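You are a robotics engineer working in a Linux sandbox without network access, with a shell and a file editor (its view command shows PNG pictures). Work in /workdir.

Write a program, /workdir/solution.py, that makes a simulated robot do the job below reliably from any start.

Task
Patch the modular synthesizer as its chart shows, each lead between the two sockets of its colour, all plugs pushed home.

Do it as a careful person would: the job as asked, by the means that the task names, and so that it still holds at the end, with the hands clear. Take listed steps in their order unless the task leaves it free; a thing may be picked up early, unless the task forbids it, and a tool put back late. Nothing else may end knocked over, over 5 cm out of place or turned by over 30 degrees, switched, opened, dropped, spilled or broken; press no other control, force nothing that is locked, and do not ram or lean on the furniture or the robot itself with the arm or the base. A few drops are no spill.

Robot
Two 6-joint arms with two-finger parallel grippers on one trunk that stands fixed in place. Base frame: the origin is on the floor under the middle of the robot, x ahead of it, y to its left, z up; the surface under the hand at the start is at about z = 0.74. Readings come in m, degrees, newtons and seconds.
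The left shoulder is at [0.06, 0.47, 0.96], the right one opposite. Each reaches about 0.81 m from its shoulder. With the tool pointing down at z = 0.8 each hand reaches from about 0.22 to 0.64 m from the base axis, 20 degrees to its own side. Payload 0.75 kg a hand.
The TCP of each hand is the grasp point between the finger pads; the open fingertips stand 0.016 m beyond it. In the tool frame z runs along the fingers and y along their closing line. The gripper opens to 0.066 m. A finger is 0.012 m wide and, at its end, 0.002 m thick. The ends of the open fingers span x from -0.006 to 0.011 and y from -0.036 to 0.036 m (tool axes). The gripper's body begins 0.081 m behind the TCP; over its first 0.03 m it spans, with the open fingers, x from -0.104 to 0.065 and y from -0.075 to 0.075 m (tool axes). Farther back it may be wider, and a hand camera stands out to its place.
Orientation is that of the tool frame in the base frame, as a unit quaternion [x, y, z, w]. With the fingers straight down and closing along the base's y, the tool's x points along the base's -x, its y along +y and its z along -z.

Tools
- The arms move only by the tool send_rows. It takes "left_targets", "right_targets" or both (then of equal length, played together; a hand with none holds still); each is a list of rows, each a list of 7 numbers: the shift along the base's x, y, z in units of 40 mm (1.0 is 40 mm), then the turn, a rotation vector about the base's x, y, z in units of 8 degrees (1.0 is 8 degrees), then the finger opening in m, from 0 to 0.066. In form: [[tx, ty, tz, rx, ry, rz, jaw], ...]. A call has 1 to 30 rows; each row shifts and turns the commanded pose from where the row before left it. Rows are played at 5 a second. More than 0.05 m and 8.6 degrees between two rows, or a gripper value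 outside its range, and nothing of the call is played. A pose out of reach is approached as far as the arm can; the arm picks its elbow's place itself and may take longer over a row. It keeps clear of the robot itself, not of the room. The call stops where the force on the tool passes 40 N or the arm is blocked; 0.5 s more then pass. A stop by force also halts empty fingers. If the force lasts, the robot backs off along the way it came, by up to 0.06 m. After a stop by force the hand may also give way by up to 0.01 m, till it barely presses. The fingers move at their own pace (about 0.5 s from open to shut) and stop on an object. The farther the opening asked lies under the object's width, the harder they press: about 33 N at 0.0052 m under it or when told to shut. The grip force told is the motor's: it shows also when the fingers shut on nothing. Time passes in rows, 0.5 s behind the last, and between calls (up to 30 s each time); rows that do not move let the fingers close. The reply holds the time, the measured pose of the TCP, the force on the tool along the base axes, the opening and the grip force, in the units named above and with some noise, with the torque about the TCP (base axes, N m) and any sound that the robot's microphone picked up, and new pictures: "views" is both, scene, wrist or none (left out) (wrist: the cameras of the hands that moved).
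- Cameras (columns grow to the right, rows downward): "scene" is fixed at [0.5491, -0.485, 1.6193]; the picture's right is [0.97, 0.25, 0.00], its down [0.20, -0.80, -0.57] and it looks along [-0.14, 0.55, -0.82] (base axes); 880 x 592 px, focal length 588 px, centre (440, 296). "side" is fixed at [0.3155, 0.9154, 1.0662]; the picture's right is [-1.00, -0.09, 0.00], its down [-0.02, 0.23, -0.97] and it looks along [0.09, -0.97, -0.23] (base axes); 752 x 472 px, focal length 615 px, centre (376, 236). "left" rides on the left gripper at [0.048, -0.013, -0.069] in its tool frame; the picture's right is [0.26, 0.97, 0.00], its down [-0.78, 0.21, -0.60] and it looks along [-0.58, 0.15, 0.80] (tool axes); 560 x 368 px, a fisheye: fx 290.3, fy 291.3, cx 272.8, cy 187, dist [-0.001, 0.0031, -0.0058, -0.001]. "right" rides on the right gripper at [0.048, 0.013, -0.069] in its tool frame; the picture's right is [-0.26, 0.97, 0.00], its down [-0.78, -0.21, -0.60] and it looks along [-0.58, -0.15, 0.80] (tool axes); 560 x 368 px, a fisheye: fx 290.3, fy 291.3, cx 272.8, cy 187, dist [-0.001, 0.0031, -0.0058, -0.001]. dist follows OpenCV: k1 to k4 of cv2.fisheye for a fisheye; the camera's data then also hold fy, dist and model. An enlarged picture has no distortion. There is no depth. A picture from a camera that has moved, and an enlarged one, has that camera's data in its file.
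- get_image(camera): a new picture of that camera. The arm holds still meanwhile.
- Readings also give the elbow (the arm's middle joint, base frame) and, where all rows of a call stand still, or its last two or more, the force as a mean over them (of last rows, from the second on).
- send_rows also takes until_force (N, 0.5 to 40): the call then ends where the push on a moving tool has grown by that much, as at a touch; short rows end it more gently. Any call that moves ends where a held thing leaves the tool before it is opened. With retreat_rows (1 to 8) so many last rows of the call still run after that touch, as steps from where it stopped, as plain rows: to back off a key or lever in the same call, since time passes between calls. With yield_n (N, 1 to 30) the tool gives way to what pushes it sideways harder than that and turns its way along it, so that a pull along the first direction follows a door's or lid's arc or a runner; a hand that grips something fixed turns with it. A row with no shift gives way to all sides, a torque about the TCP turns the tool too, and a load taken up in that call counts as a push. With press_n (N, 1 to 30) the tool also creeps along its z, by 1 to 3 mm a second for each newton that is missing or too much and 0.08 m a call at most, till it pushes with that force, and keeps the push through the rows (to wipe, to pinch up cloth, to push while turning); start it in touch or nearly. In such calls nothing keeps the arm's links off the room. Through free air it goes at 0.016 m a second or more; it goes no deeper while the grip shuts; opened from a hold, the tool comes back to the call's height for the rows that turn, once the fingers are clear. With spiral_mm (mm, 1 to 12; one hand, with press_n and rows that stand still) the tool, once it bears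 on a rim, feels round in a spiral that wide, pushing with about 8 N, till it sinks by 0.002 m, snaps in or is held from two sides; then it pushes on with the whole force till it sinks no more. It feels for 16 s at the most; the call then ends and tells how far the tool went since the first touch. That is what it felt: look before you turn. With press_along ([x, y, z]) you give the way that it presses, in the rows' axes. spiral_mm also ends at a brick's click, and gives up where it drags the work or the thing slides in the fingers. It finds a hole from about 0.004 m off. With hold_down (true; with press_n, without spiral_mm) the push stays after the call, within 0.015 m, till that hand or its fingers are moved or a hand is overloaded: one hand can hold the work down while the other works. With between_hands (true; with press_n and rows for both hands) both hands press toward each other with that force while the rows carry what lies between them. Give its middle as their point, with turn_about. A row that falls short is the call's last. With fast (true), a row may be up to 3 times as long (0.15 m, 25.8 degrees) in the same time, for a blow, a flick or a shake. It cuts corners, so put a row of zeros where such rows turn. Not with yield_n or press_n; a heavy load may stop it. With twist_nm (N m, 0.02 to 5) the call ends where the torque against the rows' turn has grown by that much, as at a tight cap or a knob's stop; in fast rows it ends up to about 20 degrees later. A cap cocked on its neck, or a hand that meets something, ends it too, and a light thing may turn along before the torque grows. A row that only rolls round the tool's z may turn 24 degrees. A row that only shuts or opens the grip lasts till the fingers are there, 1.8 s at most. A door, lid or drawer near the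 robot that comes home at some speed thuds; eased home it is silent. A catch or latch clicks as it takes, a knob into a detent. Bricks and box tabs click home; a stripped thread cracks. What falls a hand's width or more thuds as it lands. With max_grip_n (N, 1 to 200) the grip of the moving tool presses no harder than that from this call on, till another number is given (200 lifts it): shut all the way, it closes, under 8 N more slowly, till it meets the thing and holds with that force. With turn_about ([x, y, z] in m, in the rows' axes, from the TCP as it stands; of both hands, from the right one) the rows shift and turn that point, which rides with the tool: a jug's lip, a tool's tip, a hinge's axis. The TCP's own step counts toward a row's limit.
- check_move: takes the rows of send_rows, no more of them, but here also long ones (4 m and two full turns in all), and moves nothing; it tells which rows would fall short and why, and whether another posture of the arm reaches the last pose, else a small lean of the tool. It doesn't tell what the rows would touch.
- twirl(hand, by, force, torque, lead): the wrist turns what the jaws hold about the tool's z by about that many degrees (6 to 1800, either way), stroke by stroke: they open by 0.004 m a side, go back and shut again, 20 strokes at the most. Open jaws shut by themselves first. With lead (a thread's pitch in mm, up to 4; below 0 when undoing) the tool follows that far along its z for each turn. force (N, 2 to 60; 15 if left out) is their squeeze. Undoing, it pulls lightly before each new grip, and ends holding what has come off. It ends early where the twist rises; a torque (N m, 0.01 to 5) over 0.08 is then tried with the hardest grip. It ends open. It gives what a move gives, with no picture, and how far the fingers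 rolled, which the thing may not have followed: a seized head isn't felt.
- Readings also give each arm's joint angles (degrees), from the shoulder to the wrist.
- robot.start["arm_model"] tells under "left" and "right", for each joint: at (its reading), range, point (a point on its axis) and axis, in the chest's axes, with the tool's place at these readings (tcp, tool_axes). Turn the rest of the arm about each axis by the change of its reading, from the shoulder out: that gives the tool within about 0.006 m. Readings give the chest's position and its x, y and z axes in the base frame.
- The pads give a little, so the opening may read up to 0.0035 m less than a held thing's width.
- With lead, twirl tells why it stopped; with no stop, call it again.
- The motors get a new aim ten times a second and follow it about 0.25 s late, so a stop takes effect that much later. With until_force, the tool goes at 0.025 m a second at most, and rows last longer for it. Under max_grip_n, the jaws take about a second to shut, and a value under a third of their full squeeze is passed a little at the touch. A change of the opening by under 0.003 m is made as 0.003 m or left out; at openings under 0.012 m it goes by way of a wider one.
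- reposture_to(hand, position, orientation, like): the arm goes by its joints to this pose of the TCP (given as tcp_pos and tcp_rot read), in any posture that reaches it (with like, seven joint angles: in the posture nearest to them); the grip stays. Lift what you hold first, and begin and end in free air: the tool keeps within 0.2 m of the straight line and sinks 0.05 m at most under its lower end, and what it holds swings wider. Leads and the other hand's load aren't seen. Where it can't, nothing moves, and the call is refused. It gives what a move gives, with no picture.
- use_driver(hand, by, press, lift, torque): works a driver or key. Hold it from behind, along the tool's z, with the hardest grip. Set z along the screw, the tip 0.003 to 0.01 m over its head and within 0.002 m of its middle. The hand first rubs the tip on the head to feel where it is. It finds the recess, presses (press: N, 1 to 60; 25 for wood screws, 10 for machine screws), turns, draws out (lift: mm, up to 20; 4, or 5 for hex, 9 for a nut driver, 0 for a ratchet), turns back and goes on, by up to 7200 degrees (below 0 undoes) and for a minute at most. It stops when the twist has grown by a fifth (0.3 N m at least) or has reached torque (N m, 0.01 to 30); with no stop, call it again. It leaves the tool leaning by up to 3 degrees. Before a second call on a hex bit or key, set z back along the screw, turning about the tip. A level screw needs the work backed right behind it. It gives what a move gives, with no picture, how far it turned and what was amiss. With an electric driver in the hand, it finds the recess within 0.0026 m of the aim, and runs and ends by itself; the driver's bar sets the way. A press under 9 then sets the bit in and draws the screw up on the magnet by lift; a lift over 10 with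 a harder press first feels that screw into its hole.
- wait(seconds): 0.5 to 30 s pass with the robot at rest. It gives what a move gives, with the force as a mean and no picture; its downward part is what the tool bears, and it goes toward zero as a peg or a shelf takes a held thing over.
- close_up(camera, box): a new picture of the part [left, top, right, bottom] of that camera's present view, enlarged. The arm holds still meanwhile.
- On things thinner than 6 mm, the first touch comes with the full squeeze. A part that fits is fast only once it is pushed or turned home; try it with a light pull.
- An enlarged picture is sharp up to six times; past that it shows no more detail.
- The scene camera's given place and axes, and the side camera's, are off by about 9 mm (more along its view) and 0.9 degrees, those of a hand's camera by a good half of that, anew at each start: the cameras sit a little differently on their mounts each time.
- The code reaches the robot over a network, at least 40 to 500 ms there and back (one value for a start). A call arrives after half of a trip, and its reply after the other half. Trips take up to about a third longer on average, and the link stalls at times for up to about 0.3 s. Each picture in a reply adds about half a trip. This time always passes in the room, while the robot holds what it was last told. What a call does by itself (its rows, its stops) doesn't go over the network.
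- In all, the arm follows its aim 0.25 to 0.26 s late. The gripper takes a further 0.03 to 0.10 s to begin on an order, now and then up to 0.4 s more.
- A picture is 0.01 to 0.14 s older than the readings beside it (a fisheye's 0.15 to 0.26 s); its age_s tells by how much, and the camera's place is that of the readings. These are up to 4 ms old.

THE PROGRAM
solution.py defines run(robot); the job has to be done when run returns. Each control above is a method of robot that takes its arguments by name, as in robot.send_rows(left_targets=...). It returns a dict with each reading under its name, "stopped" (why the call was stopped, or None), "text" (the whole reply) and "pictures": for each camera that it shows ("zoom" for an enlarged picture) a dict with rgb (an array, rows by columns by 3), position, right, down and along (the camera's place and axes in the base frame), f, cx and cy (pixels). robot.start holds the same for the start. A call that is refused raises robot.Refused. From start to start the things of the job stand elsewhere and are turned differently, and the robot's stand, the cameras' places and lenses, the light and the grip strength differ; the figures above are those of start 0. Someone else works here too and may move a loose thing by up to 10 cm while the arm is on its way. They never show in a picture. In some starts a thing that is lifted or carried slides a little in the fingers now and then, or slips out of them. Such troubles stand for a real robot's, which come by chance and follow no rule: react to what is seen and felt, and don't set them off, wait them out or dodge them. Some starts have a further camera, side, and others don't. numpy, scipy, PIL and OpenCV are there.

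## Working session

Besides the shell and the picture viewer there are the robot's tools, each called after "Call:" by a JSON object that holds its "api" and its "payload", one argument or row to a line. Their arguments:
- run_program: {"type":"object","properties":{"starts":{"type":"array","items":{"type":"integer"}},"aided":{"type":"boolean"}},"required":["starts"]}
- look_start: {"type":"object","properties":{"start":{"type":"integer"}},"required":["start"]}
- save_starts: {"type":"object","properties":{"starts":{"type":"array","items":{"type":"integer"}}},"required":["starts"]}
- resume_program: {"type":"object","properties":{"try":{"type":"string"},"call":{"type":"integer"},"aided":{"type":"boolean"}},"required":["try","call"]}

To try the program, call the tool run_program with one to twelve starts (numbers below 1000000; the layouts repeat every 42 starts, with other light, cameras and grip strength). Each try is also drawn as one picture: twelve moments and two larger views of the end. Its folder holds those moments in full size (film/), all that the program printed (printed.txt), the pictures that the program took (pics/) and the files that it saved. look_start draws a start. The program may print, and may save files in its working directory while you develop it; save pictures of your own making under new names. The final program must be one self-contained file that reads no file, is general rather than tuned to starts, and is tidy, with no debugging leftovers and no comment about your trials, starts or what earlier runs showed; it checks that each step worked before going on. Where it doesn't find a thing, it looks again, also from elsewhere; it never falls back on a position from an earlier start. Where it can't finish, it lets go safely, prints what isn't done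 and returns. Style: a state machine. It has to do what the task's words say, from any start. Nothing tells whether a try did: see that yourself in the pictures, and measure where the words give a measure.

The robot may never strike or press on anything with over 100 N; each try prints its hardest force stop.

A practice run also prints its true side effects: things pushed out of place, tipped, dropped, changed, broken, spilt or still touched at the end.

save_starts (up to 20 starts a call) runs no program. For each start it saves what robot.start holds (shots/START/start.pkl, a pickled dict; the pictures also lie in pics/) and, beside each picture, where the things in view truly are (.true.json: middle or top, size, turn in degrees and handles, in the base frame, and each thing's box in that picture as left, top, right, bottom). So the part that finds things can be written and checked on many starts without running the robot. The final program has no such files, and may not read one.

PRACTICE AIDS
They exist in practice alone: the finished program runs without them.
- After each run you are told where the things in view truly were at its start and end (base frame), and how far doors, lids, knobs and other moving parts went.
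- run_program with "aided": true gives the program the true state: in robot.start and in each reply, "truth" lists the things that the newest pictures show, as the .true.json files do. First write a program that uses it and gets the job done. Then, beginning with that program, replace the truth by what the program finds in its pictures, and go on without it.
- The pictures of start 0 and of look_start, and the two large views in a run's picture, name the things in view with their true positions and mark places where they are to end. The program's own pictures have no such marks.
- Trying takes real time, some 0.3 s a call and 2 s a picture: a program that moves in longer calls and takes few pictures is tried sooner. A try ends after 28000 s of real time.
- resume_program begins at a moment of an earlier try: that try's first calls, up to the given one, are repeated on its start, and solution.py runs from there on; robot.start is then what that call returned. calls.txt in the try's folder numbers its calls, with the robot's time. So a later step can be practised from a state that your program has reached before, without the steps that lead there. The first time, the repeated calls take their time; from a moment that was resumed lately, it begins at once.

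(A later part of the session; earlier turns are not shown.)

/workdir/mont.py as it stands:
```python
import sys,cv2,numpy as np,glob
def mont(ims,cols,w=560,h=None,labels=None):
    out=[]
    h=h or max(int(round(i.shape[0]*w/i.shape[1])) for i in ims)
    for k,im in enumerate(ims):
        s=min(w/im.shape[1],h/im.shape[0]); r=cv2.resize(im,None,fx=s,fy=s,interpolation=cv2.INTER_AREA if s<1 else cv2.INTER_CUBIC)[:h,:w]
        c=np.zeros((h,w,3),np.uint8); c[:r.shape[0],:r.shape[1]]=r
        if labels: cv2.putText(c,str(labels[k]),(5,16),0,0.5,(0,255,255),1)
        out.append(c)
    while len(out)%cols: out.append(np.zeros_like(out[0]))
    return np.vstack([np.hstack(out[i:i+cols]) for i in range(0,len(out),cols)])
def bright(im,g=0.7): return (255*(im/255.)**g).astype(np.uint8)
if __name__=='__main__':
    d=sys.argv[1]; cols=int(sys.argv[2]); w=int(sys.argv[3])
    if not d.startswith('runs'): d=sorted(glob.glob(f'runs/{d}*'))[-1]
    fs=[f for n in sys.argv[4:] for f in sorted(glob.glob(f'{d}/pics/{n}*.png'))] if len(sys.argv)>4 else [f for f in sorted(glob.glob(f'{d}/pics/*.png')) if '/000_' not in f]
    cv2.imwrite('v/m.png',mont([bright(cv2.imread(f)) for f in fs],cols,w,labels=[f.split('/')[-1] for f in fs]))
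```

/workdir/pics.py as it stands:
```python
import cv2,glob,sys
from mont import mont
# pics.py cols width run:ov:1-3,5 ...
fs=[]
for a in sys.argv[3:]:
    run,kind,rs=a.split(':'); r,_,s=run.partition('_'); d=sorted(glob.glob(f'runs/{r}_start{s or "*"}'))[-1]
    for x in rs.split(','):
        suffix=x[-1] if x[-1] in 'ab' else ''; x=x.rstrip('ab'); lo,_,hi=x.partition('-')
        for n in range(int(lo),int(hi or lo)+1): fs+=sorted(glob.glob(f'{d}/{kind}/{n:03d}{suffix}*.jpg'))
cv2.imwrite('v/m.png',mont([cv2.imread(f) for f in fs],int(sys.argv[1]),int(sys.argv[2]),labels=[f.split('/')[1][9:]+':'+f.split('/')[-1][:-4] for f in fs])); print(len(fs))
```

View /workdir/v/m.png

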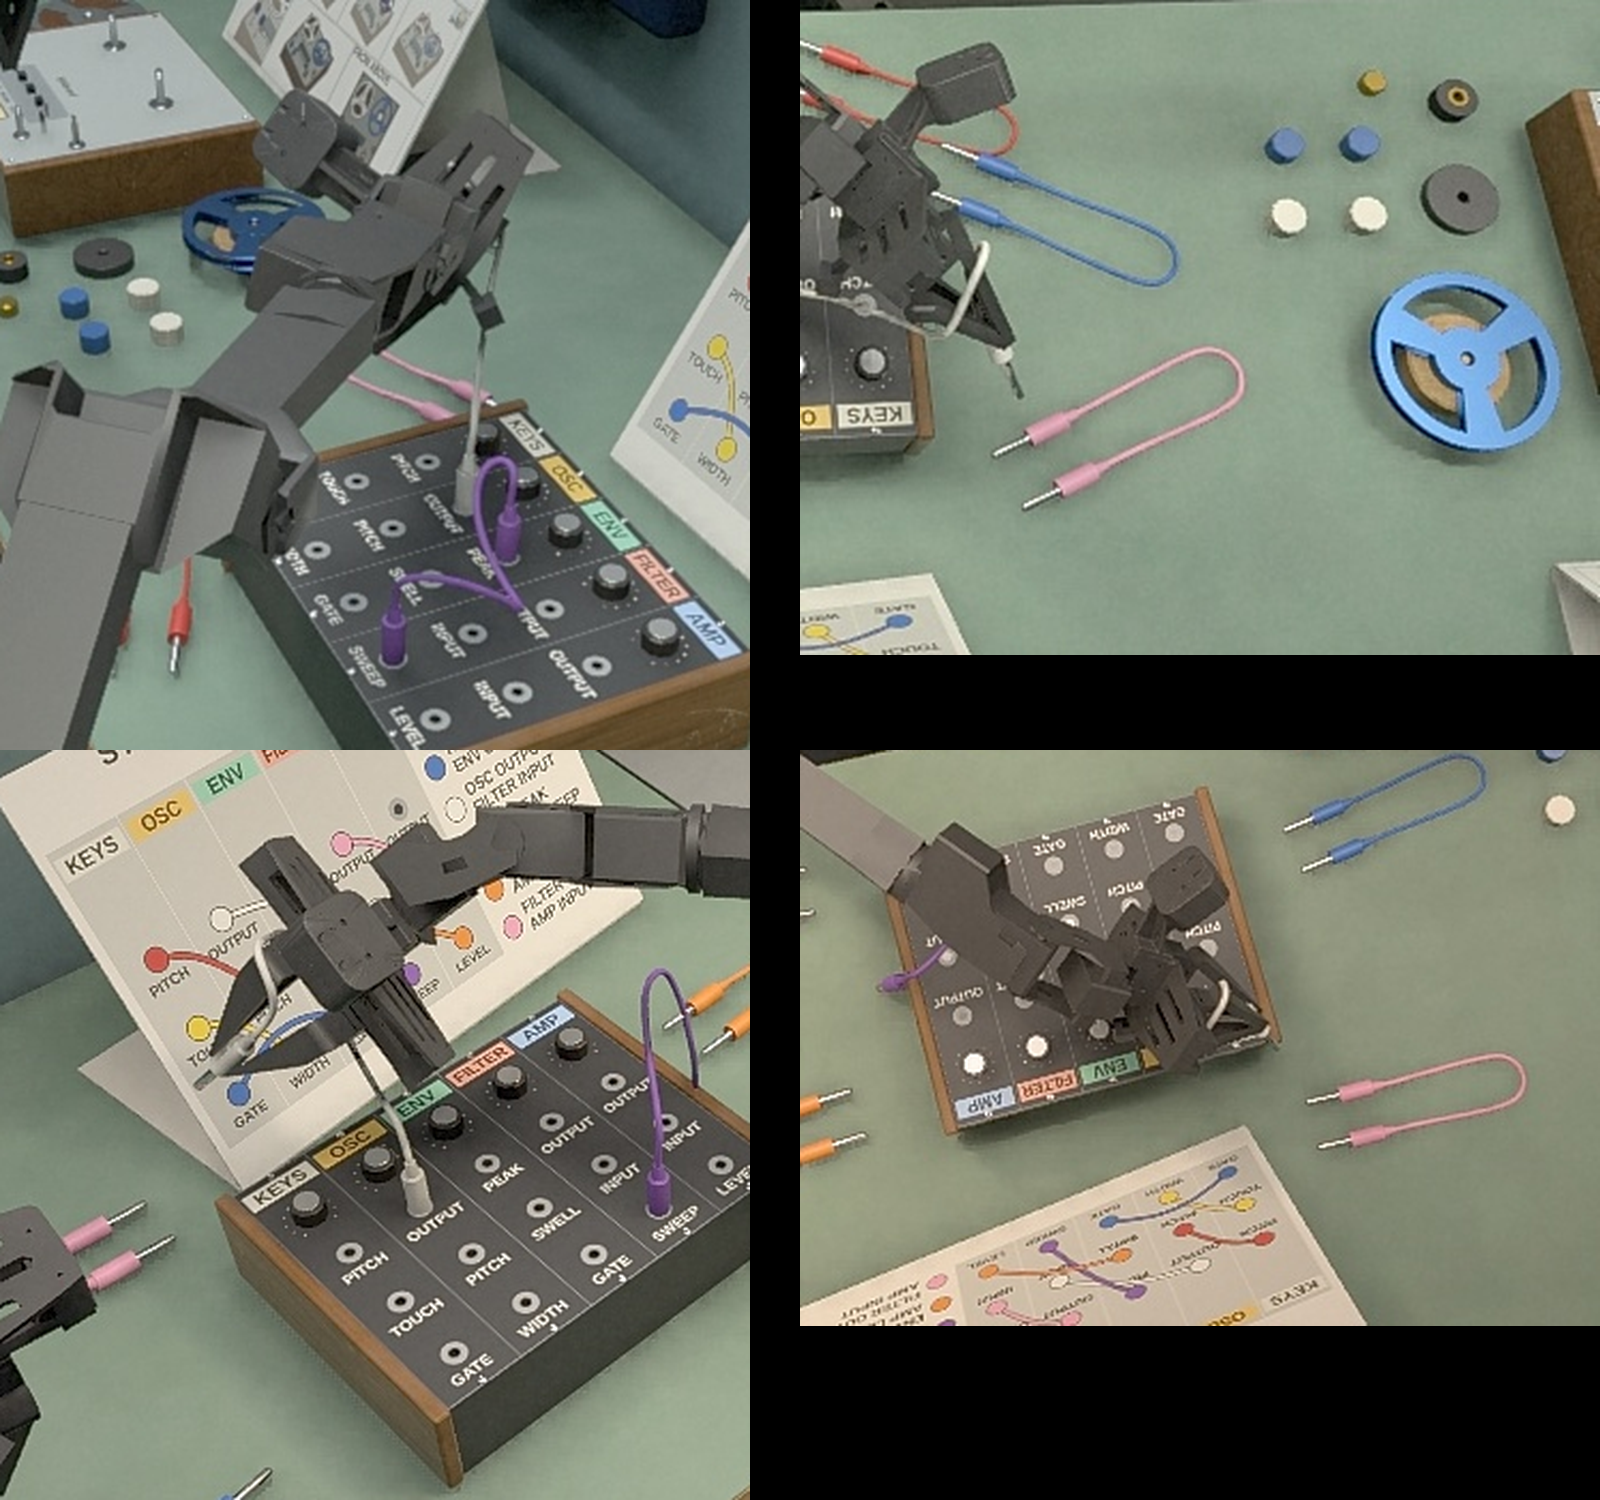

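View /workdir/runs/044_start64/film.png

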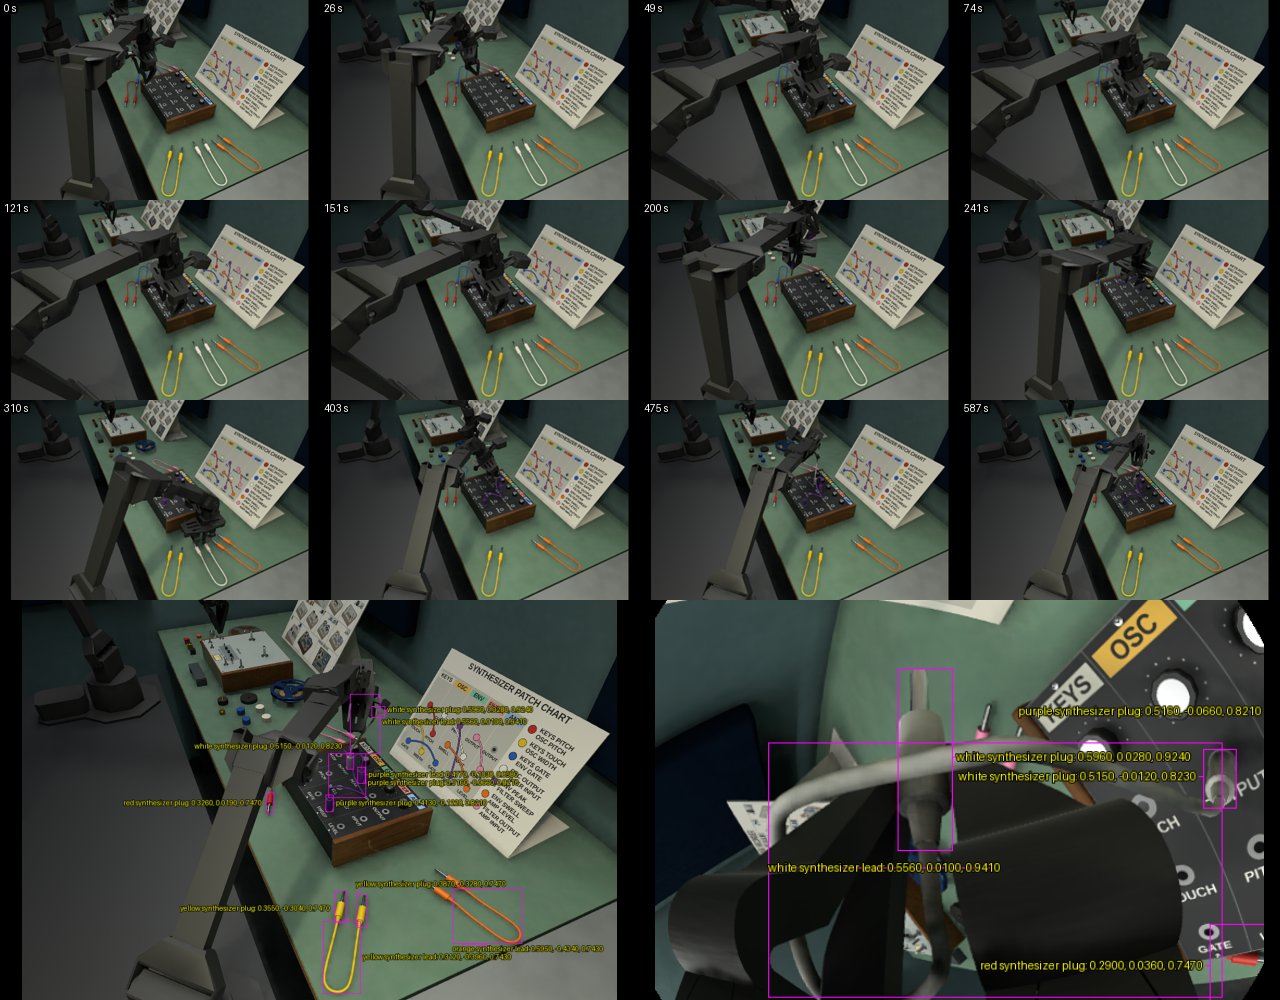

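```bash
cd /workdir && grep -v "^ *[0-9]* \(held\|tip\|take\|watch\|width\)" runs/044_start66/notes.txt | sed -n 14,50p; echo; grep -v "^ *[0-9]* \(held\|tip\|take\|watch\|width\)" runs/044_start69/notes.txt | sed -n 14,200p; python3 pics.py 4 480 044_69:pk:0-400
```

```text
     0 survey [444 -38.1 816] 4.6 [-0.0 -0.6 0.6 -0.7 1.6 1.2] [-0.1 -0.6 0.2 0.7 1.3 2.0]
36 read_chart  t=77 real=83
     0 chart 0.49 [732 -52.4 836] {'red': [(0, 0), (1, 1)], 'yellow': [(0, 1), (1, 2)], 'blue': [(0, 2), (2, 2)], 'white': [(1, 0), (3, 1)], 'purple': [(2, 0), (3, 2)], 'orange': [(2, 1), (4, 2)], 'pink': [(3, 0), (4, 1)]}
39 pick purple t=85 real=95
     7 lying
    12 lying
    14 lying [516 231 746 -84.0 46.2]
    14 pick left barrel 0.0 inserter left ((2, 0), (3, 2))
58 hand_back purple t=144 real=221
    19 pass 0.0 [315 75.1 1244] [-0.12 -0.78 0.61]
    20 seen off by [-1.8 -7.6 3.9] 2.6
75 catch purple t=172 real=258
    25 catch 0.0 [383 -82.6 1272] [437 -35.6 949] -52.6 30.0
    26 hanging off by [6.6 -4.7 6.4] [-0.08 -0.05 -1.00] 0.98
    26 side -1.0 18
92 insert purple t=216 real=310
    32 insert (2, 0) 0.0 heading -48.2 [-109 -207 140] aside [0.00 0.00 0.00]
96 find_hole purple t=232 real=335
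    39 cord at pin 0.00
107 push_home purple t=242 real=355
    39 push 17 [-2.2 1.5 -0.8] 1
117 hand_over purple t=257 real=372
    41 pass 0.0 [310 -62.2 914] [-0.72 -0.69 0.07]
    42 seen off by [-0.8 2.1 -1.1] 2.4
129 insert purple t=281 real=412
    45 insert (3, 2) 0.6 heading -55.7 [108 87.5 121] aside [0.00 0.00 0.00]
134 find_hole purple t=296 real=435
    51 cord at pin 0.00
143 push_home purple t=304 real=455
    51 push 17 [-1.9 2.1 10.4] 0
    51 push 20 [-2.6 3.0 -1.9] 1
154 pick white t=324 real=482
    53 lying [419 -285 745 83.0 58.1] [460 -288 746 83.5 56.1]
    53 pick right barrel 0.0 inserter right ((1, 0), (3, 1))
173 hand_back white t=360 real=523
    60 pass 0.0 [394 53.9 1222] [0.44 0.47 0.77]
    61 seen off by [-0.8 6.3 0.2] -0.7

     0 survey [374 -21.0 816] -4.7 [1.1 -0.2 -0.2 -2.2 -1.1 2.6] [-0.1 -0.1 -0.2 -1.9 1.6 0.5]
36 read_chart  t=70 real=71
     0 chart 0.68 [664 90.6 838] {'red': [(0, 0), (1, 1)], 'yellow': [(0, 1), (1, 2)], 'blue': [(0, 2), (2, 2)], 'white': [(1, 0), (3, 1)], 'purple': [(2, 0), (3, 2)], 'orange': [(2, 1), (4, 2)], 'pink': [(3, 0), (4, 1)]}
39 pick white t=78 real=81
     7 lying
    10 lying [345 -287 746 98.2 71.2] [381 -281 747 108 57.7]
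    11 lying [344 -288 746 97.8 68.3] [383 -280 746 98.1 68.2]
    11 pick right pin 0.0 inserter left ((3, 1), (1, 0))
57 catch white t=129 real=208
    15 catch 0.0 [400 -83.9 1251] [349 -102 902] -62.1 30.0
    16 hanging off by [4.3 2.5 2.1] [0.11 -0.03 -0.99] 0.80
    16 side 1.0 18
76 insert white t=170 real=276
    23 insert (3, 1) 0.0 heading -58.5 [200 -38.0 224] aside [0.00 0.00 0.00]
79 find_hole white t=178 real=287
    30 cord at pin 0.00
90 push_home white t=186 real=304
    30 push 17 [-1.4 2.7 0.7] 1
100 hand_over white t=201 real=323
    32 pass 0.0 [430 44.8 1021] [0.73 0.33 0.60]
    33 seen off by [1.5 5.8 0.3] -0.3
112 insert white t=223 real=363
    36 insert (1, 0) 0.0 heading -50.6 [90.4 114 166] aside [0.00 0.00 0.00]
117 find_hole white t=240 real=392
    43 cord at pin 0.00
128 push_home white t=248 real=413
    43 push 17 [-3.0 3.8 0.9] 1
138 pick orange t=262 real=434
    45 lying [481 -244 747 81.1 82.2] [441 -239 746 81.3 81.1]
    45 pick right pin 0.0 inserter left ((4, 2), (2, 1))
154 catch orange t=291 real=466
    50 catch 0.0 [409 -32.9 1351] [317 -8.4 1052] -60.0 30.0
    51 hanging off by [-10.9 38.4 -5.7] [-0.03 0.12 -0.99] 1.10
    51 side 1.0 18
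173 insert orange t=337 real=544
    58 insert (4, 2) 0.0 heading -48.1 [183 -55.6 137] aside [0.00 0.00 0.00]
177 find_hole orange t=351 real=569
    70 cord at pin 0.04
199 push_home orange t=370 real=610
    70 push 17 [-1.1 1.9 12.1] 0
    70 push 20 [-1.4 2.1 -1.2] 1
210 hand_over orange t=388 real=630
    72 pass 0.0 [192 -224 951] [-0.35 -0.90 -0.24]
    73 seen off by [-0.0 3.9 0.5] -0.7
224 insert orange t=413 real=680
    77 insert (2, 1) 0.0 heading -47.8 [-106 238 140] aside [-20.8 12.0 0.0]
230 find_hole orange t=433 real=716
    84 cord at pin 0.05
241 push_home orange t=441 real=741
    84 push 17 [-2.0 2.8 0.7] 1
251 pick red t=456 real=761
    86 lying [231 191 747 -96.3 83.5] [191 196 747 -96.8 83.5]
    86 pick left barrel 0.0 inserter left ((0, 0), (1, 1))
264 hand_back red t=479 real=792
    91 pass 0.0 [310 103 1295] [-0.54 -0.78 0.33]
    92 seen off by [-0.5 -7.2 0.8] 0.3
276 catch red t=499 real=834
    95 catch 0.0 [312 80.2 1209] [359 146 893] -35.5 30.0
    96 hanging off by [4.5 0.5 6.4] [-0.06 -0.08 -1.00] 1.14
    96 side -1.0 18
295 insert red t=545 real=929
   103 insert (0, 0) 0.0 heading -45.9 [43.0 -200 156] aside [0.00 0.00 0.00]
299 find_hole red t=562 real=970
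   110 cord at pin 0.02
310 push_home red t=570 real=999
   110 push 17 [-2.7 2.9 4.5] 0
   110 push 20 [-2.3 2.6 -3.4] 1
321 hand_over red t=589 real=1035
   112 pass 0.0 [267 66.7 937] [-0.62 -0.78 0.11]
   113 seen off by [-1.2 1.8 -0.4] 2.1
333 insert red t=610 real=1093
   116 insert (1, 1) 0.0 heading -31.1 [-71.0 -41.6 60.3] aside [-11.6 -3.1 0.0]
338 find_hole red t=627 real=1139
   123 cord at pin 0.03
349 push_home red t=635 real=1168
   123 push 17 [-2.1 1.6 0.9] 1
359 pick yellow t=649 real=1194
   125 lying [272 -247 745 93.0 87.8] [233 -248 747 88.3 81.4]
   125 pick right pin 0.0 inserter left ((1, 2), (0, 1))
374 catch yellow t=683 real=1248
   129 catch 0.0 [268 190 1243] [342 175 922] -35.7 30.0
   130 hanging off by [1.9 10.9 9.3] [-0.10 0.05 -0.99] 1.11
   130 side 1.0 18
394 insert yellow t=731 real=1365
   137 insert (1, 2) 0.0 heading -61.1 [104 -200 159] aside [0.00 0.00 0.00]
398 find_hole yellow t=749 real=1406
   144 cord at pin 0.00
409 push_home yellow t=757 real=1436
   144 push 17 [-1.8 3.2 10.3] 0
   144 push 20 [-2.0 3.3 -0.3] 1
420 hand_over yellow t=776 real=1475
   146 pass 0.0 [169 51.6 906] [-0.75 -0.60 -0.27]
   147 seen off by [-0.1 2.2 0.0] 1.1
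432 insert yellow t=798 real=1531
   150 insert (0, 1) 0.0 heading -66.0 [-212 175 195] aside [0.0 24.0 0.0]
436 find_hole yellow t=814 real=1577
   156 cord at pin 0.00
445 push_home yellow t=820 real=1605
   156 push 17 [-1.0 1.7 10.7] 0
   156 push 20 [-1.2 2.1 0.6] 1
456 pick blue t=838 real=1650
   158 lying [342 181 746 -88.6 80.5] [300 182 746 -92.0 77.3]
   158 pick left barrel 0.0 inserter left ((2, 2), (0, 2))
469 hand_back blue t=863 real=1696
   163 pass 0.0 [355 128 1200] [0.48 -0.68 0.55]
   164 seen off by [-0.6 -8.8 -0.2] 1.4
482 catch blue t=887 real=1748
   167 catch 0.0 [337 84.8 1349] [302 154 1023] -48.4 30.0
   168 hanging off by [10.8 20.3 -3.8] [0.09 -0.03 -1.00] 1.07
   168 side 1.0 18
498 insert blue t=921 real=1812
   174 insert (2, 2) 0.0 heading 5.8 [200 -86.7 134] aside [-11.6 -3.1 0.0]
502 find_hole blue t=936 real=1845
   181 cord at pin 0.00
513 push_home blue t=944 real=1871
   181 push 17 [-1.23 0.11 0.56] 1
523 hand_over blue t=958 real=1902
   183 pass 0.0 [374 23.4 1066] [0.92 -0.06 0.39]
   184 seen off by [0.1 5.9 -0.5] -0.3
535 insert blue t=982 real=1960
   187 insert (0, 2) 0.0 heading -60.6 [-104 22.4 60.0] aside [0.0 24.0 0.0]
540 find_hole blue t=1001 real=2001
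   193 cord at pin 0.00
549 push_home blue t=1008 real=2023
   193 push 17 [0.4 0.7 10.9] 0
   193 push 20 [0.6 0.2 4.3] 0
   193 push 23 [-0.0 1.4 -3.1] 1
561 pick purple t=1031 real=2068
   195 lying [386 200 746 -88.3 58.6] [426 199 746 -89.1 55.9]
   195 pick left pin 0.0 inserter right ((3, 2), (2, 0))
575 catch purple t=1062 real=2116
   199 catch 0.0 [279 -232 1168] [360 -232 857] 118.5 30.0
   200 hanging off by [22.9 -21.4 -7.9] [0.06 -0.05 -1.00] 1.14
   200 side 1.0 18
593 insert purple t=1109 real=2223
   206 insert (3, 2) 0.1 heading 9.0 [-36.0 176 213] aside [-20.8 12.0 0.0]
597 find_hole purple t=1126 real=2266
   212 cord at pin 0.00
606 push_home purple t=1132 real=2288
   212 push 17 [-0.0 -0.2 7.1] 0
   212 push 20 [0.23 -0.36 -0.76] 1
617 hand_over purple t=1150 real=2341
   214 pass 0.0 [188 -93.0 1012] [-0.84 0.50 -0.22]
   215 seen off by [-1.8 -3.1 -3.1] 1.1
631 insert purple t=1173 real=2395
   219 insert (2, 0) 0.0 heading 138.8 [170 -270 199] aside [6.2 -23.2 0.0]
636 find_hole purple t=1192 real=2437
   225 cord at pin 0.00
645 push_home purple t=1199 real=2461
   225 push 17 [-0.07 -1.18 0.26] 1
   225 climb 0 [-2.3 -0.6 -9.2]
   225 climb 0 [-0.5 0.1 7.6]
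655 pick pink t=1213 real=2489
   227 lying [486 214 745 -77.9 77.3] [526 222 746 -78.1 68.9]
   227 pick left pin 0.0 inserter right ((3, 0), (4, 1))
670 catch pink t=1245 real=2538
   231 catch 0.0 [345 -195 1210] [426 -192 889] 95.8 30.0
   232 hanging off by [27.1 -12.1 0.7] [0.09 -0.02 -1.00] 1.12
   232 side 1.0 18
686 insert pink t=1293 real=2650
   237 insert (3, 0) 0.0 heading 119.4 [-155 -39.1 279] aside [10.4 -6.0 0.0]
689 find_hole pink t=1301 real=2668
   243 cord at pin 0.14
698 push_home pink t=1307 real=2697
   243 push 17 [-0.1 -2.4 1.2] 1
708 hand_over pink t=1321 real=2735
   245 pass 1.1 [249 -186 958] [-0.99 -0.08 -0.13]
   246 seen off by [-0.2 -5.3 -2.4] 0.1
720 insert pink t=1343 real=2783
   249 insert (4, 1) 0.0 heading 97.0 [-240 47.0 166] aside [11.6 3.1 0.0]
726 find_hole pink t=1365 real=2825
   255 cord at pin 0.13
735 push_home pink t=1372 real=2848
   255 push 17 [-0.0 -1.2 4.7] 0
   255 push 20 [0.32 -1.03 0.17] 1
746 check_plugs pink t=1390 real=2878
   257 height (3, 1) [-0.9 1.0 -5.9] -6.9 -0.10
   258 height (1, 0) [-1.3 1.3 2.6] 0.8 0.77
   259 height (4, 2) [0.78 0.87 0.55] 0.0 0.56
   260 height (2, 1) [-0.3 1.1 1.8] 0.7 0.59
   261 height (0, 0) [-1.2 0.0 1.9] 0.6 0.97
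   262 height (1, 1) [-0.3 0.5 1.8] 1.1 0.44
   263 height (1, 2) [0.4 1.3 2.3] 0.8 0.86
   264 height (0, 1) [-1.8 0.8 3.5] 0.5 0.94
   265 height (2, 2) [0.3 1.2 1.5] 0.3 0.97
   266 height (0, 2) [0.00 0.00 0.00] 0.0 0.00
   267 height (3, 2) [0.5 2.2 1.7] -0.0 0.97
28
```

View /workdir/v/m.png

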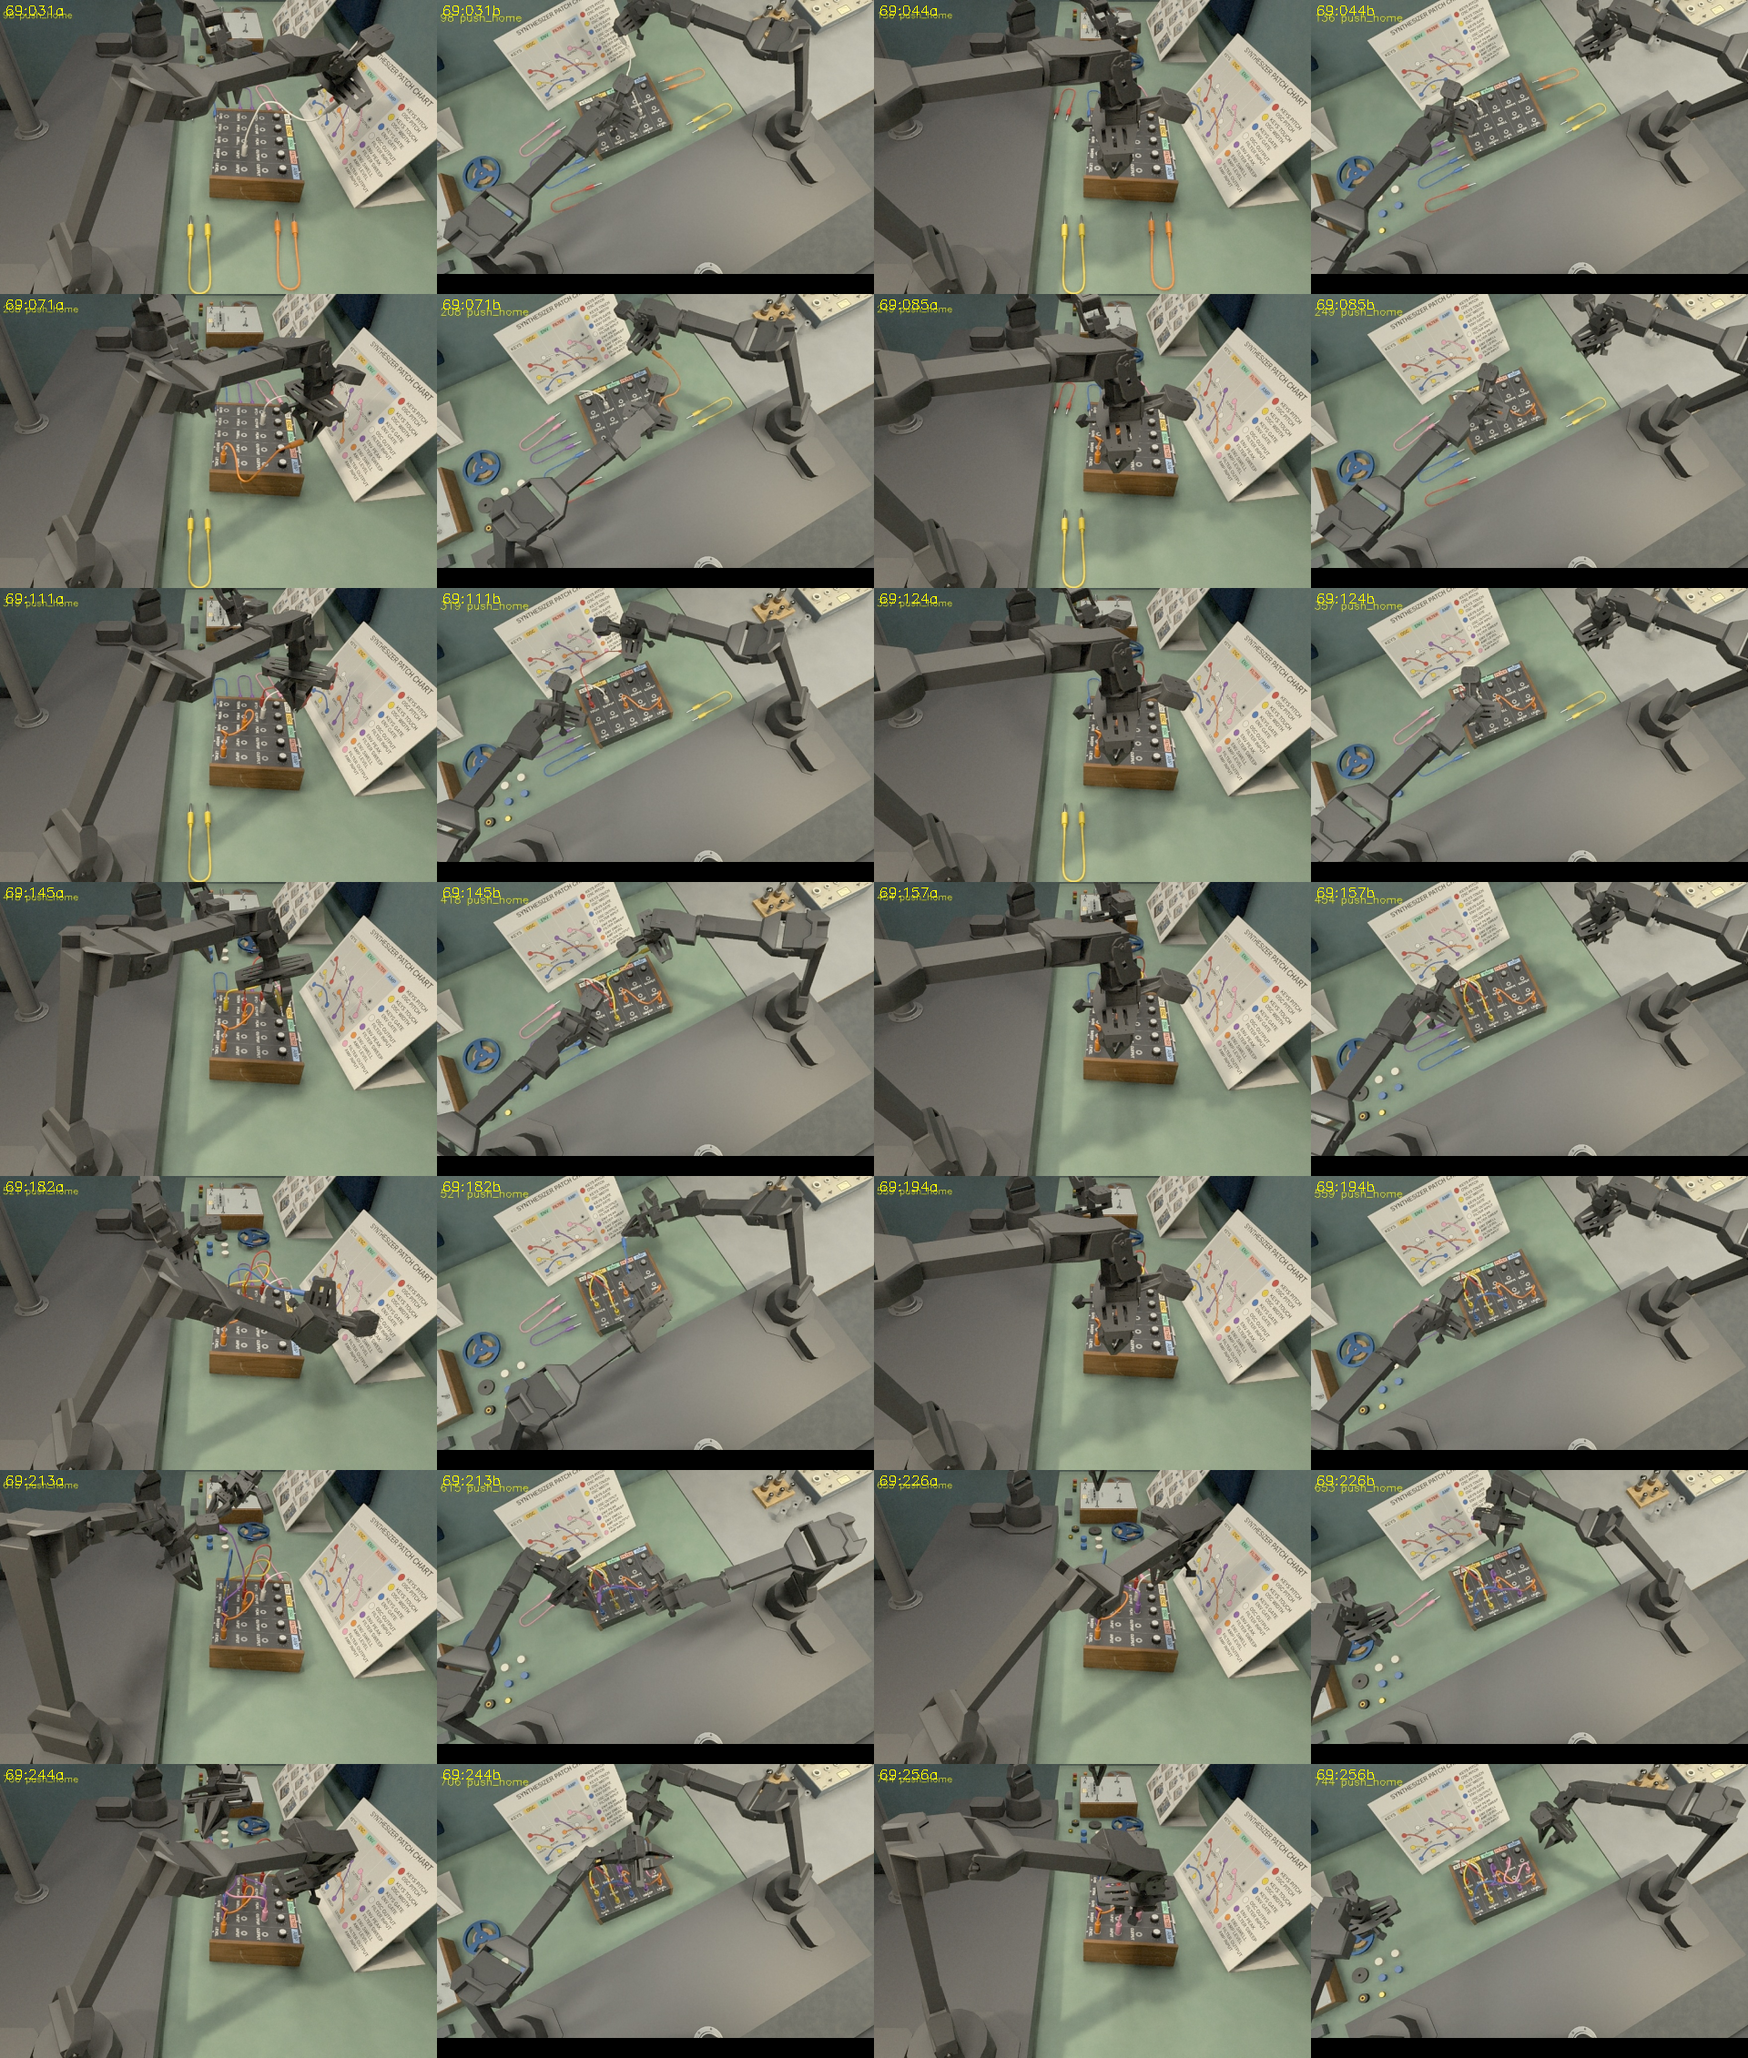

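```bash
cd /workdir && diff -r src_c13 src | grep -v "^Only" | cut -c1-190 | head -150; cat t72.py; cat t73.py; cat dev.py
```

```text
diff -r src_c13/c_motion.py src/c_motion.py
145,146c145,146
<         """Go along joint routes together, at an eased pace."""
<         marks = {}
---
>         """Go along joint routes of equal length in step with each other, at an eased pace."""
>         needs = []
150,153c150,152
<             swings = np.degrees(np.abs(np.diff(route, axis=0)).max(1)) / 7
<             marks[hand] = np.r_[0, np.cumsum(np.maximum(gaps.max(1), swings) + 1e-6)] / speed
<         total = math.ceil(max(mark[-1] for mark in marks.values()))
<         legs = math.ceil(total / 26)
---
>             needs += [*gaps.T, np.degrees(np.abs(np.diff(route, axis=0)).max(1)) / 7]
>         marks = np.r_[0, np.cumsum(np.max(needs, axis=0) + 1e-6)] / speed
>         legs = math.ceil(marks[-1] / 26)
155,157c154,155
<             parts = (leg + eased(math.ceil(total / legs))) / legs
<             self.play({hand: np.array([np.interp(parts * marks[hand][-1], marks[hand], joint) for joint in route.T]).T
<                        for hand, route in routes.items()})
---
>             parts = (leg + eased(math.ceil(marks[-1] / legs))) / legs
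>             self.play({hand: np.array([np.interp(parts * marks[-1], marks, joint) for joint in route.T]).T for hand, route in routes.items()})
diff -r src_c13/e_sight.py src/e_sight.py
4a5
> FINGER_RELIEF = 0.085  # the splay of a finger's inner face at the edge nearer the camera
13,14c14,15
<         normals = np.array([(0, -side, 0), (0, side, FINGER_WEDGE), (1, 0, FINGER_FLARE), (-1, 0, FINGER_FLARE), (0, 0, 1)])
<         limits = vec(margin - inner, inner + FINGER_THICK + FINGER_WEDGE * FINGER_TIP + margin,
---
>         normals = np.array([(0, -side, -FINGER_RELIEF), (0, side, FINGER_WEDGE), (1, 0, FINGER_FLARE), (-1, 0, FINGER_FLARE), (0, 0, 1)])
>         limits = vec(margin - inner - FINGER_RELIEF * FINGER_TIP, inner + FINGER_THICK + FINGER_WEDGE * FINGER_TIP + margin,
diff -r src_c13/i_plans.py src/i_plans.py
6c6
< CATCH_LEAN, CANT = 30, 18  # a hanging plug is caught at this lean or more, and from this far aside
---
> CATCHES = ((30, 18), (30, -22), (37, 28), (41, -22))  # least lean and cant at which a hanging plug is caught, try by try
33c33
< def catching(plug, lean, side):
---
> def catching(plug, lean, cant):
36c36
<     canted = Pose(plug.ahead(spot).p, plug.R @ rot_x(math.radians(CANT * side))).ahead(-spot)
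---
>     canted = Pose(plug.ahead(spot).p, plug.R @ rot_x(math.radians(cant))).ahead(-spot)
39a40,45
> def closing_on(upright, lean, cant, plug):
>     """The same for a plug that hangs aslant from a bent cord; the tool follows the slant only so far as it keeps off the cord."""
>     slant, spot = np.clip(plug.z @ upright.R, (-1, -0.12, 0), (0.1, 0.12, 1)), GRIP_SPOT["barrel"]
>     return catching(Pose(plug.ahead(spot).p, upright.R @ turn_onto(UP, unit(slant))).ahead(-spot), lean, cant)
> 
> 
165c171
< def plan_catch(planner, holder, catcher, lean, onward, tried):
---
> def plan_catch(planner, holder, catcher, lean, cant, onward, tried):
183c189
<             catch = before(catching(hanging, lean, side * SIDE[catcher.name]), hanging, back)
---
>             catch = before(catching(hanging, lean, side * abs(cant) * SIDE[catcher.name]), hanging, back)
207c213
<         self.too_steep = 0 if held else 50 * (LEANS[:, None] < CATCH_LEAN)
---
>         self.too_steep = 0 if held else 50 * (LEANS[:, None] < CATCHES[0][0])
diff -r src_c13/j_work.py src/j_work.py
43,44c43,44
<             reached = {hand: length(hand.arm.forward(route).p - hand.pose.p).argmin() for hand, route in routes.items()}
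<             self.rig.follow({hand: np.vstack([hand.q, routes[hand][k::-1]]) for hand, k in reached.items()}, 0.6)
---
>             reached = min(length(route - hand.q).argmin() for hand, route in routes.items())
>             self.rig.follow({hand: np.vstack([hand.q, route[reached::-1]]) for hand, route in routes.items()}, 0.6)
58c58,59
<         return self.sight(hand, guess.ahead(-BARREL_LENGTH / 2).p, reach + 0.035).find(guess, reach, depth, swing)
---
>         sight = self.sight(hand, guess.ahead(-BARREL_LENGTH / 2).p, reach + 0.035, guess.p[2] - 0.08)
>         return sight.find(guess, reach, depth, swing)
89c90
<         for _ in range(3):
---
>         for first in (True, False):
93c94
<                 plug, merit = max((plug, merit), self.see(hand, expected, 0.13, 0.1, 30), key=lambda fit: fit[1])
---
>                 plug, merit = max((plug, merit), self.see(hand, expected, 0.13, 0.1, 40), key=lambda fit: fit[1])
99c100,101
<             self.travel({holder: within_reach(holder, holder.pose.shifted(0.8 * (expected.p - plug.p)))}, 0.4)
---
>             if first:
>                 self.travel({holder: within_reach(holder, holder.pose.shifted(np.clip(expected.p - plug.p, -0.09, 0.09) * 0.8))}, 0.4)
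diff -r src_c13/k_job.py src/k_job.py
149c149
<                 and self.best_seating(hand.held)[0] < self.best_seating()[0] + 10)
---
>                 and self.best_seating(hand.held)[0] < self.best_seating()[0] + 10 + 3 * self.lead.streak)
151,153c151,154
<     def loose_plugs(self, sight):
<         """The plugs that lie on the table or the panel and have not proved decoys, with their merits."""
<         found = [entry for floor in (TABLE_Z, PANEL_Z)[:1 + (self.lead.setbacks > 0)] for entry in sight.lying(floor + BARREL_RADIUS)]
---
>     def loose_plugs(self, sight, lead):
>         """A lead's plugs with their merits: on the table, or on the panel if it may have come to lie there."""
>         floors = (TABLE_Z, PANEL_Z) if lead.lifted or lead.misses > 3 else (TABLE_Z,)
>         found = [entry for floor in floors for entry in sight.lying(floor + BARREL_RADIUS)]
175c176
<                     other.last_seen = next((plug.p for plug, _ in self.loose_plugs(Sight(camera, hand, other.colour))), None)
---
>                     other.last_seen = next((plug.p for plug, _ in self.loose_plugs(Sight(camera, hand, other.colour), other)), None)
177c178
<             found = [(plug, merit) for plug, merit in self.loose_plugs(sight) if near_any(plug.p, lead.decoys, 0.03) < 1.5][:2]
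---
>             found = [(plug, merit) for plug, merit in self.loose_plugs(sight, lead) if near_any(plug.p, lead.decoys, 0.03) < 1.5][:2]
227,228c228,230
<         _, lean, onward = self.best_seating()
<         hold, plug, faults = plan_catch(self.planner, holder, catcher, lean, onward, lead.tried)
---
>         (_, lean, onward), (least_lean, cant) = self.best_seating(), CATCHES[len(lead.tried) % len(CATCHES)]
>         lean = max(lean, least_lean)
>         hold, plug, faults = plan_catch(self.planner, holder, catcher, lean, cant, onward, lead.tried)
230c232
<         goal = catching(plug, lean, SIDE[catcher.name])
---
>         goal = catching(plug, lean, abs(cant) * SIDE[catcher.name])
239c241
<         return plug, lean
---
>         return plug, lean, cant
243c245
<         hand, (expected, lean) = self.lead.inserter, self.hang_lead()
---
>         hand, (expected, lean, cant) = self.lead.inserter, self.hang_lead()
246,247c248,249
<         note("side", side * SIDE[hand.name])
<         aim = functools.partial(following, catching(expected, lean, side), expected)
---
>         note("side", side * np.sign(cant) * SIDE[hand.name], cant)
>         aim = functools.partial(closing_on, expected, lean, side * cant)
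import pickle,sys,glob
from devlog import *
class Refused(Exception): pass
rows=[]
for d in sorted(glob.glob('runs/03[789]_start*')):
    L=open(d+'/notes.txt').read().splitlines(); side=None; last=None
    log=None
    for i,l in enumerate(L):
        w=l.split()
        if l.startswith(' ') and w[1]=='side': side=float(w[2])
        if not l.startswith(' ') and not l.startswith('!!'):
            if w[1]=='insert' and last=='catch':
                log=log or pickle.load(open(d+'/log.pkl','rb'))
                j=pickle.load(open(f'{d}/cp/{w[0]}.pkl','rb'))[0]
                h=j.lead.inserter; o=j.other(h); s=side*SIDE[h.name]
                poses={k:k.pose for k in j.hands}; tr=[]
                for e in log:
                    if e[0]<=int(w[0]): continue
                    if e[1]!='send_rows': break
                    n=len(next(v for k,v in e[2].items() if 'targets' in k))
                    for k in range(n):
                        for hh in j.hands:
                            if hh.name+'_targets' in e[2]:
                                r=np.array(e[2][hh.name+'_targets'][k]); poses[hh]=Pose(poses[hh].p+0.04*r[:3],turn(np.radians(8*r[3:6]))@poses[hh].R)
                        a,b=poses[h]@h.held,poses[o]@o.held
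                        v=a.local(cord_end(b))*1e3
                        tr.append((-v[0],v[1]*s,-v[2],cord_slack(a,b)*1e3))
                tr=np.array(tr)
                if len(tr) and tr[-1,1]>30:
                    k=np.flatnonzero(tr[:,1]<20); k=k[-1] if len(k) else 0
                    rows.append((np.degrees(np.arctan2(tr[k,0],tr[k,2]-40)),d[5:],w[2],h.name,*tr[0],*tr[k],*tr[-1],lean_of(h.held)))
                    if 'start60' in d and w[2]=='yellow': print(tr.round(0))
            last=w[1]
rows.sort()
for r in rows[:45]: print('%4.0f %s %-6s %-5s start %4.0f %4.0f %4.0f (%3.0f) cross %4.0f %4.0f %4.0f (%3.0f) end %4.0f %4.0f %4.0f (%3.0f) lean %.0f'%r)
import pickle,sys,glob
from devlog import *
class Refused(Exception): pass
j,_,_,_,st=pickle.load(open('runs/039_start60/cp/608.pkl','rb')); CHANCE.bit_generator.state=st
s=j; lead, socket, panel = s.lead, s.open_sockets()[0], s.room.panel
hand, helper, aside = lead.inserter, s.other(lead.inserter), plan_descent(s.room, socket, len(lead.shunned))
heading, waiting, faults = plan_insertion(s.planner, hand, helper, socket, aside, lead.shunned)
print(heading,faults,(waiting.p - panel.world(SOCKETS[socket])) * 1e3)
hover = over_socket(panel, socket, heading, HOVER).shifted(aside)
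goals={hand: hover @ hand.held.inverse(),helper: waiting}
routes,f=s.planner.routes({h: h.arm.posture(p) for h,p in goals.items()})
print(f)
F=s.planner.faults(routes,goals)
a,b=(h.arm.forward(routes[h])@h.held for h in (hand,helper))
cord=beads(cord_end(a),cord_end(b),8,0.002)
g=gap_between(cord,without_fingers(body(hand,routes[hand])))
for k in range(21): print(k,fmt(a[k].local(cord_end(b)[k])*1e3),'%.1f slack %.0f gap %.0f'%(F[k],1e3*cord_slack(a,b)[k],1e3*g[k]))
import sys,pickle,time,glob
for f in sorted(glob.glob('/workdir/src/[a-y]_*.py')): exec(compile(open(f).read(),f,'exec'),globals())
np.set_printoptions(suppress=True,precision=4,linewidth=170)
```

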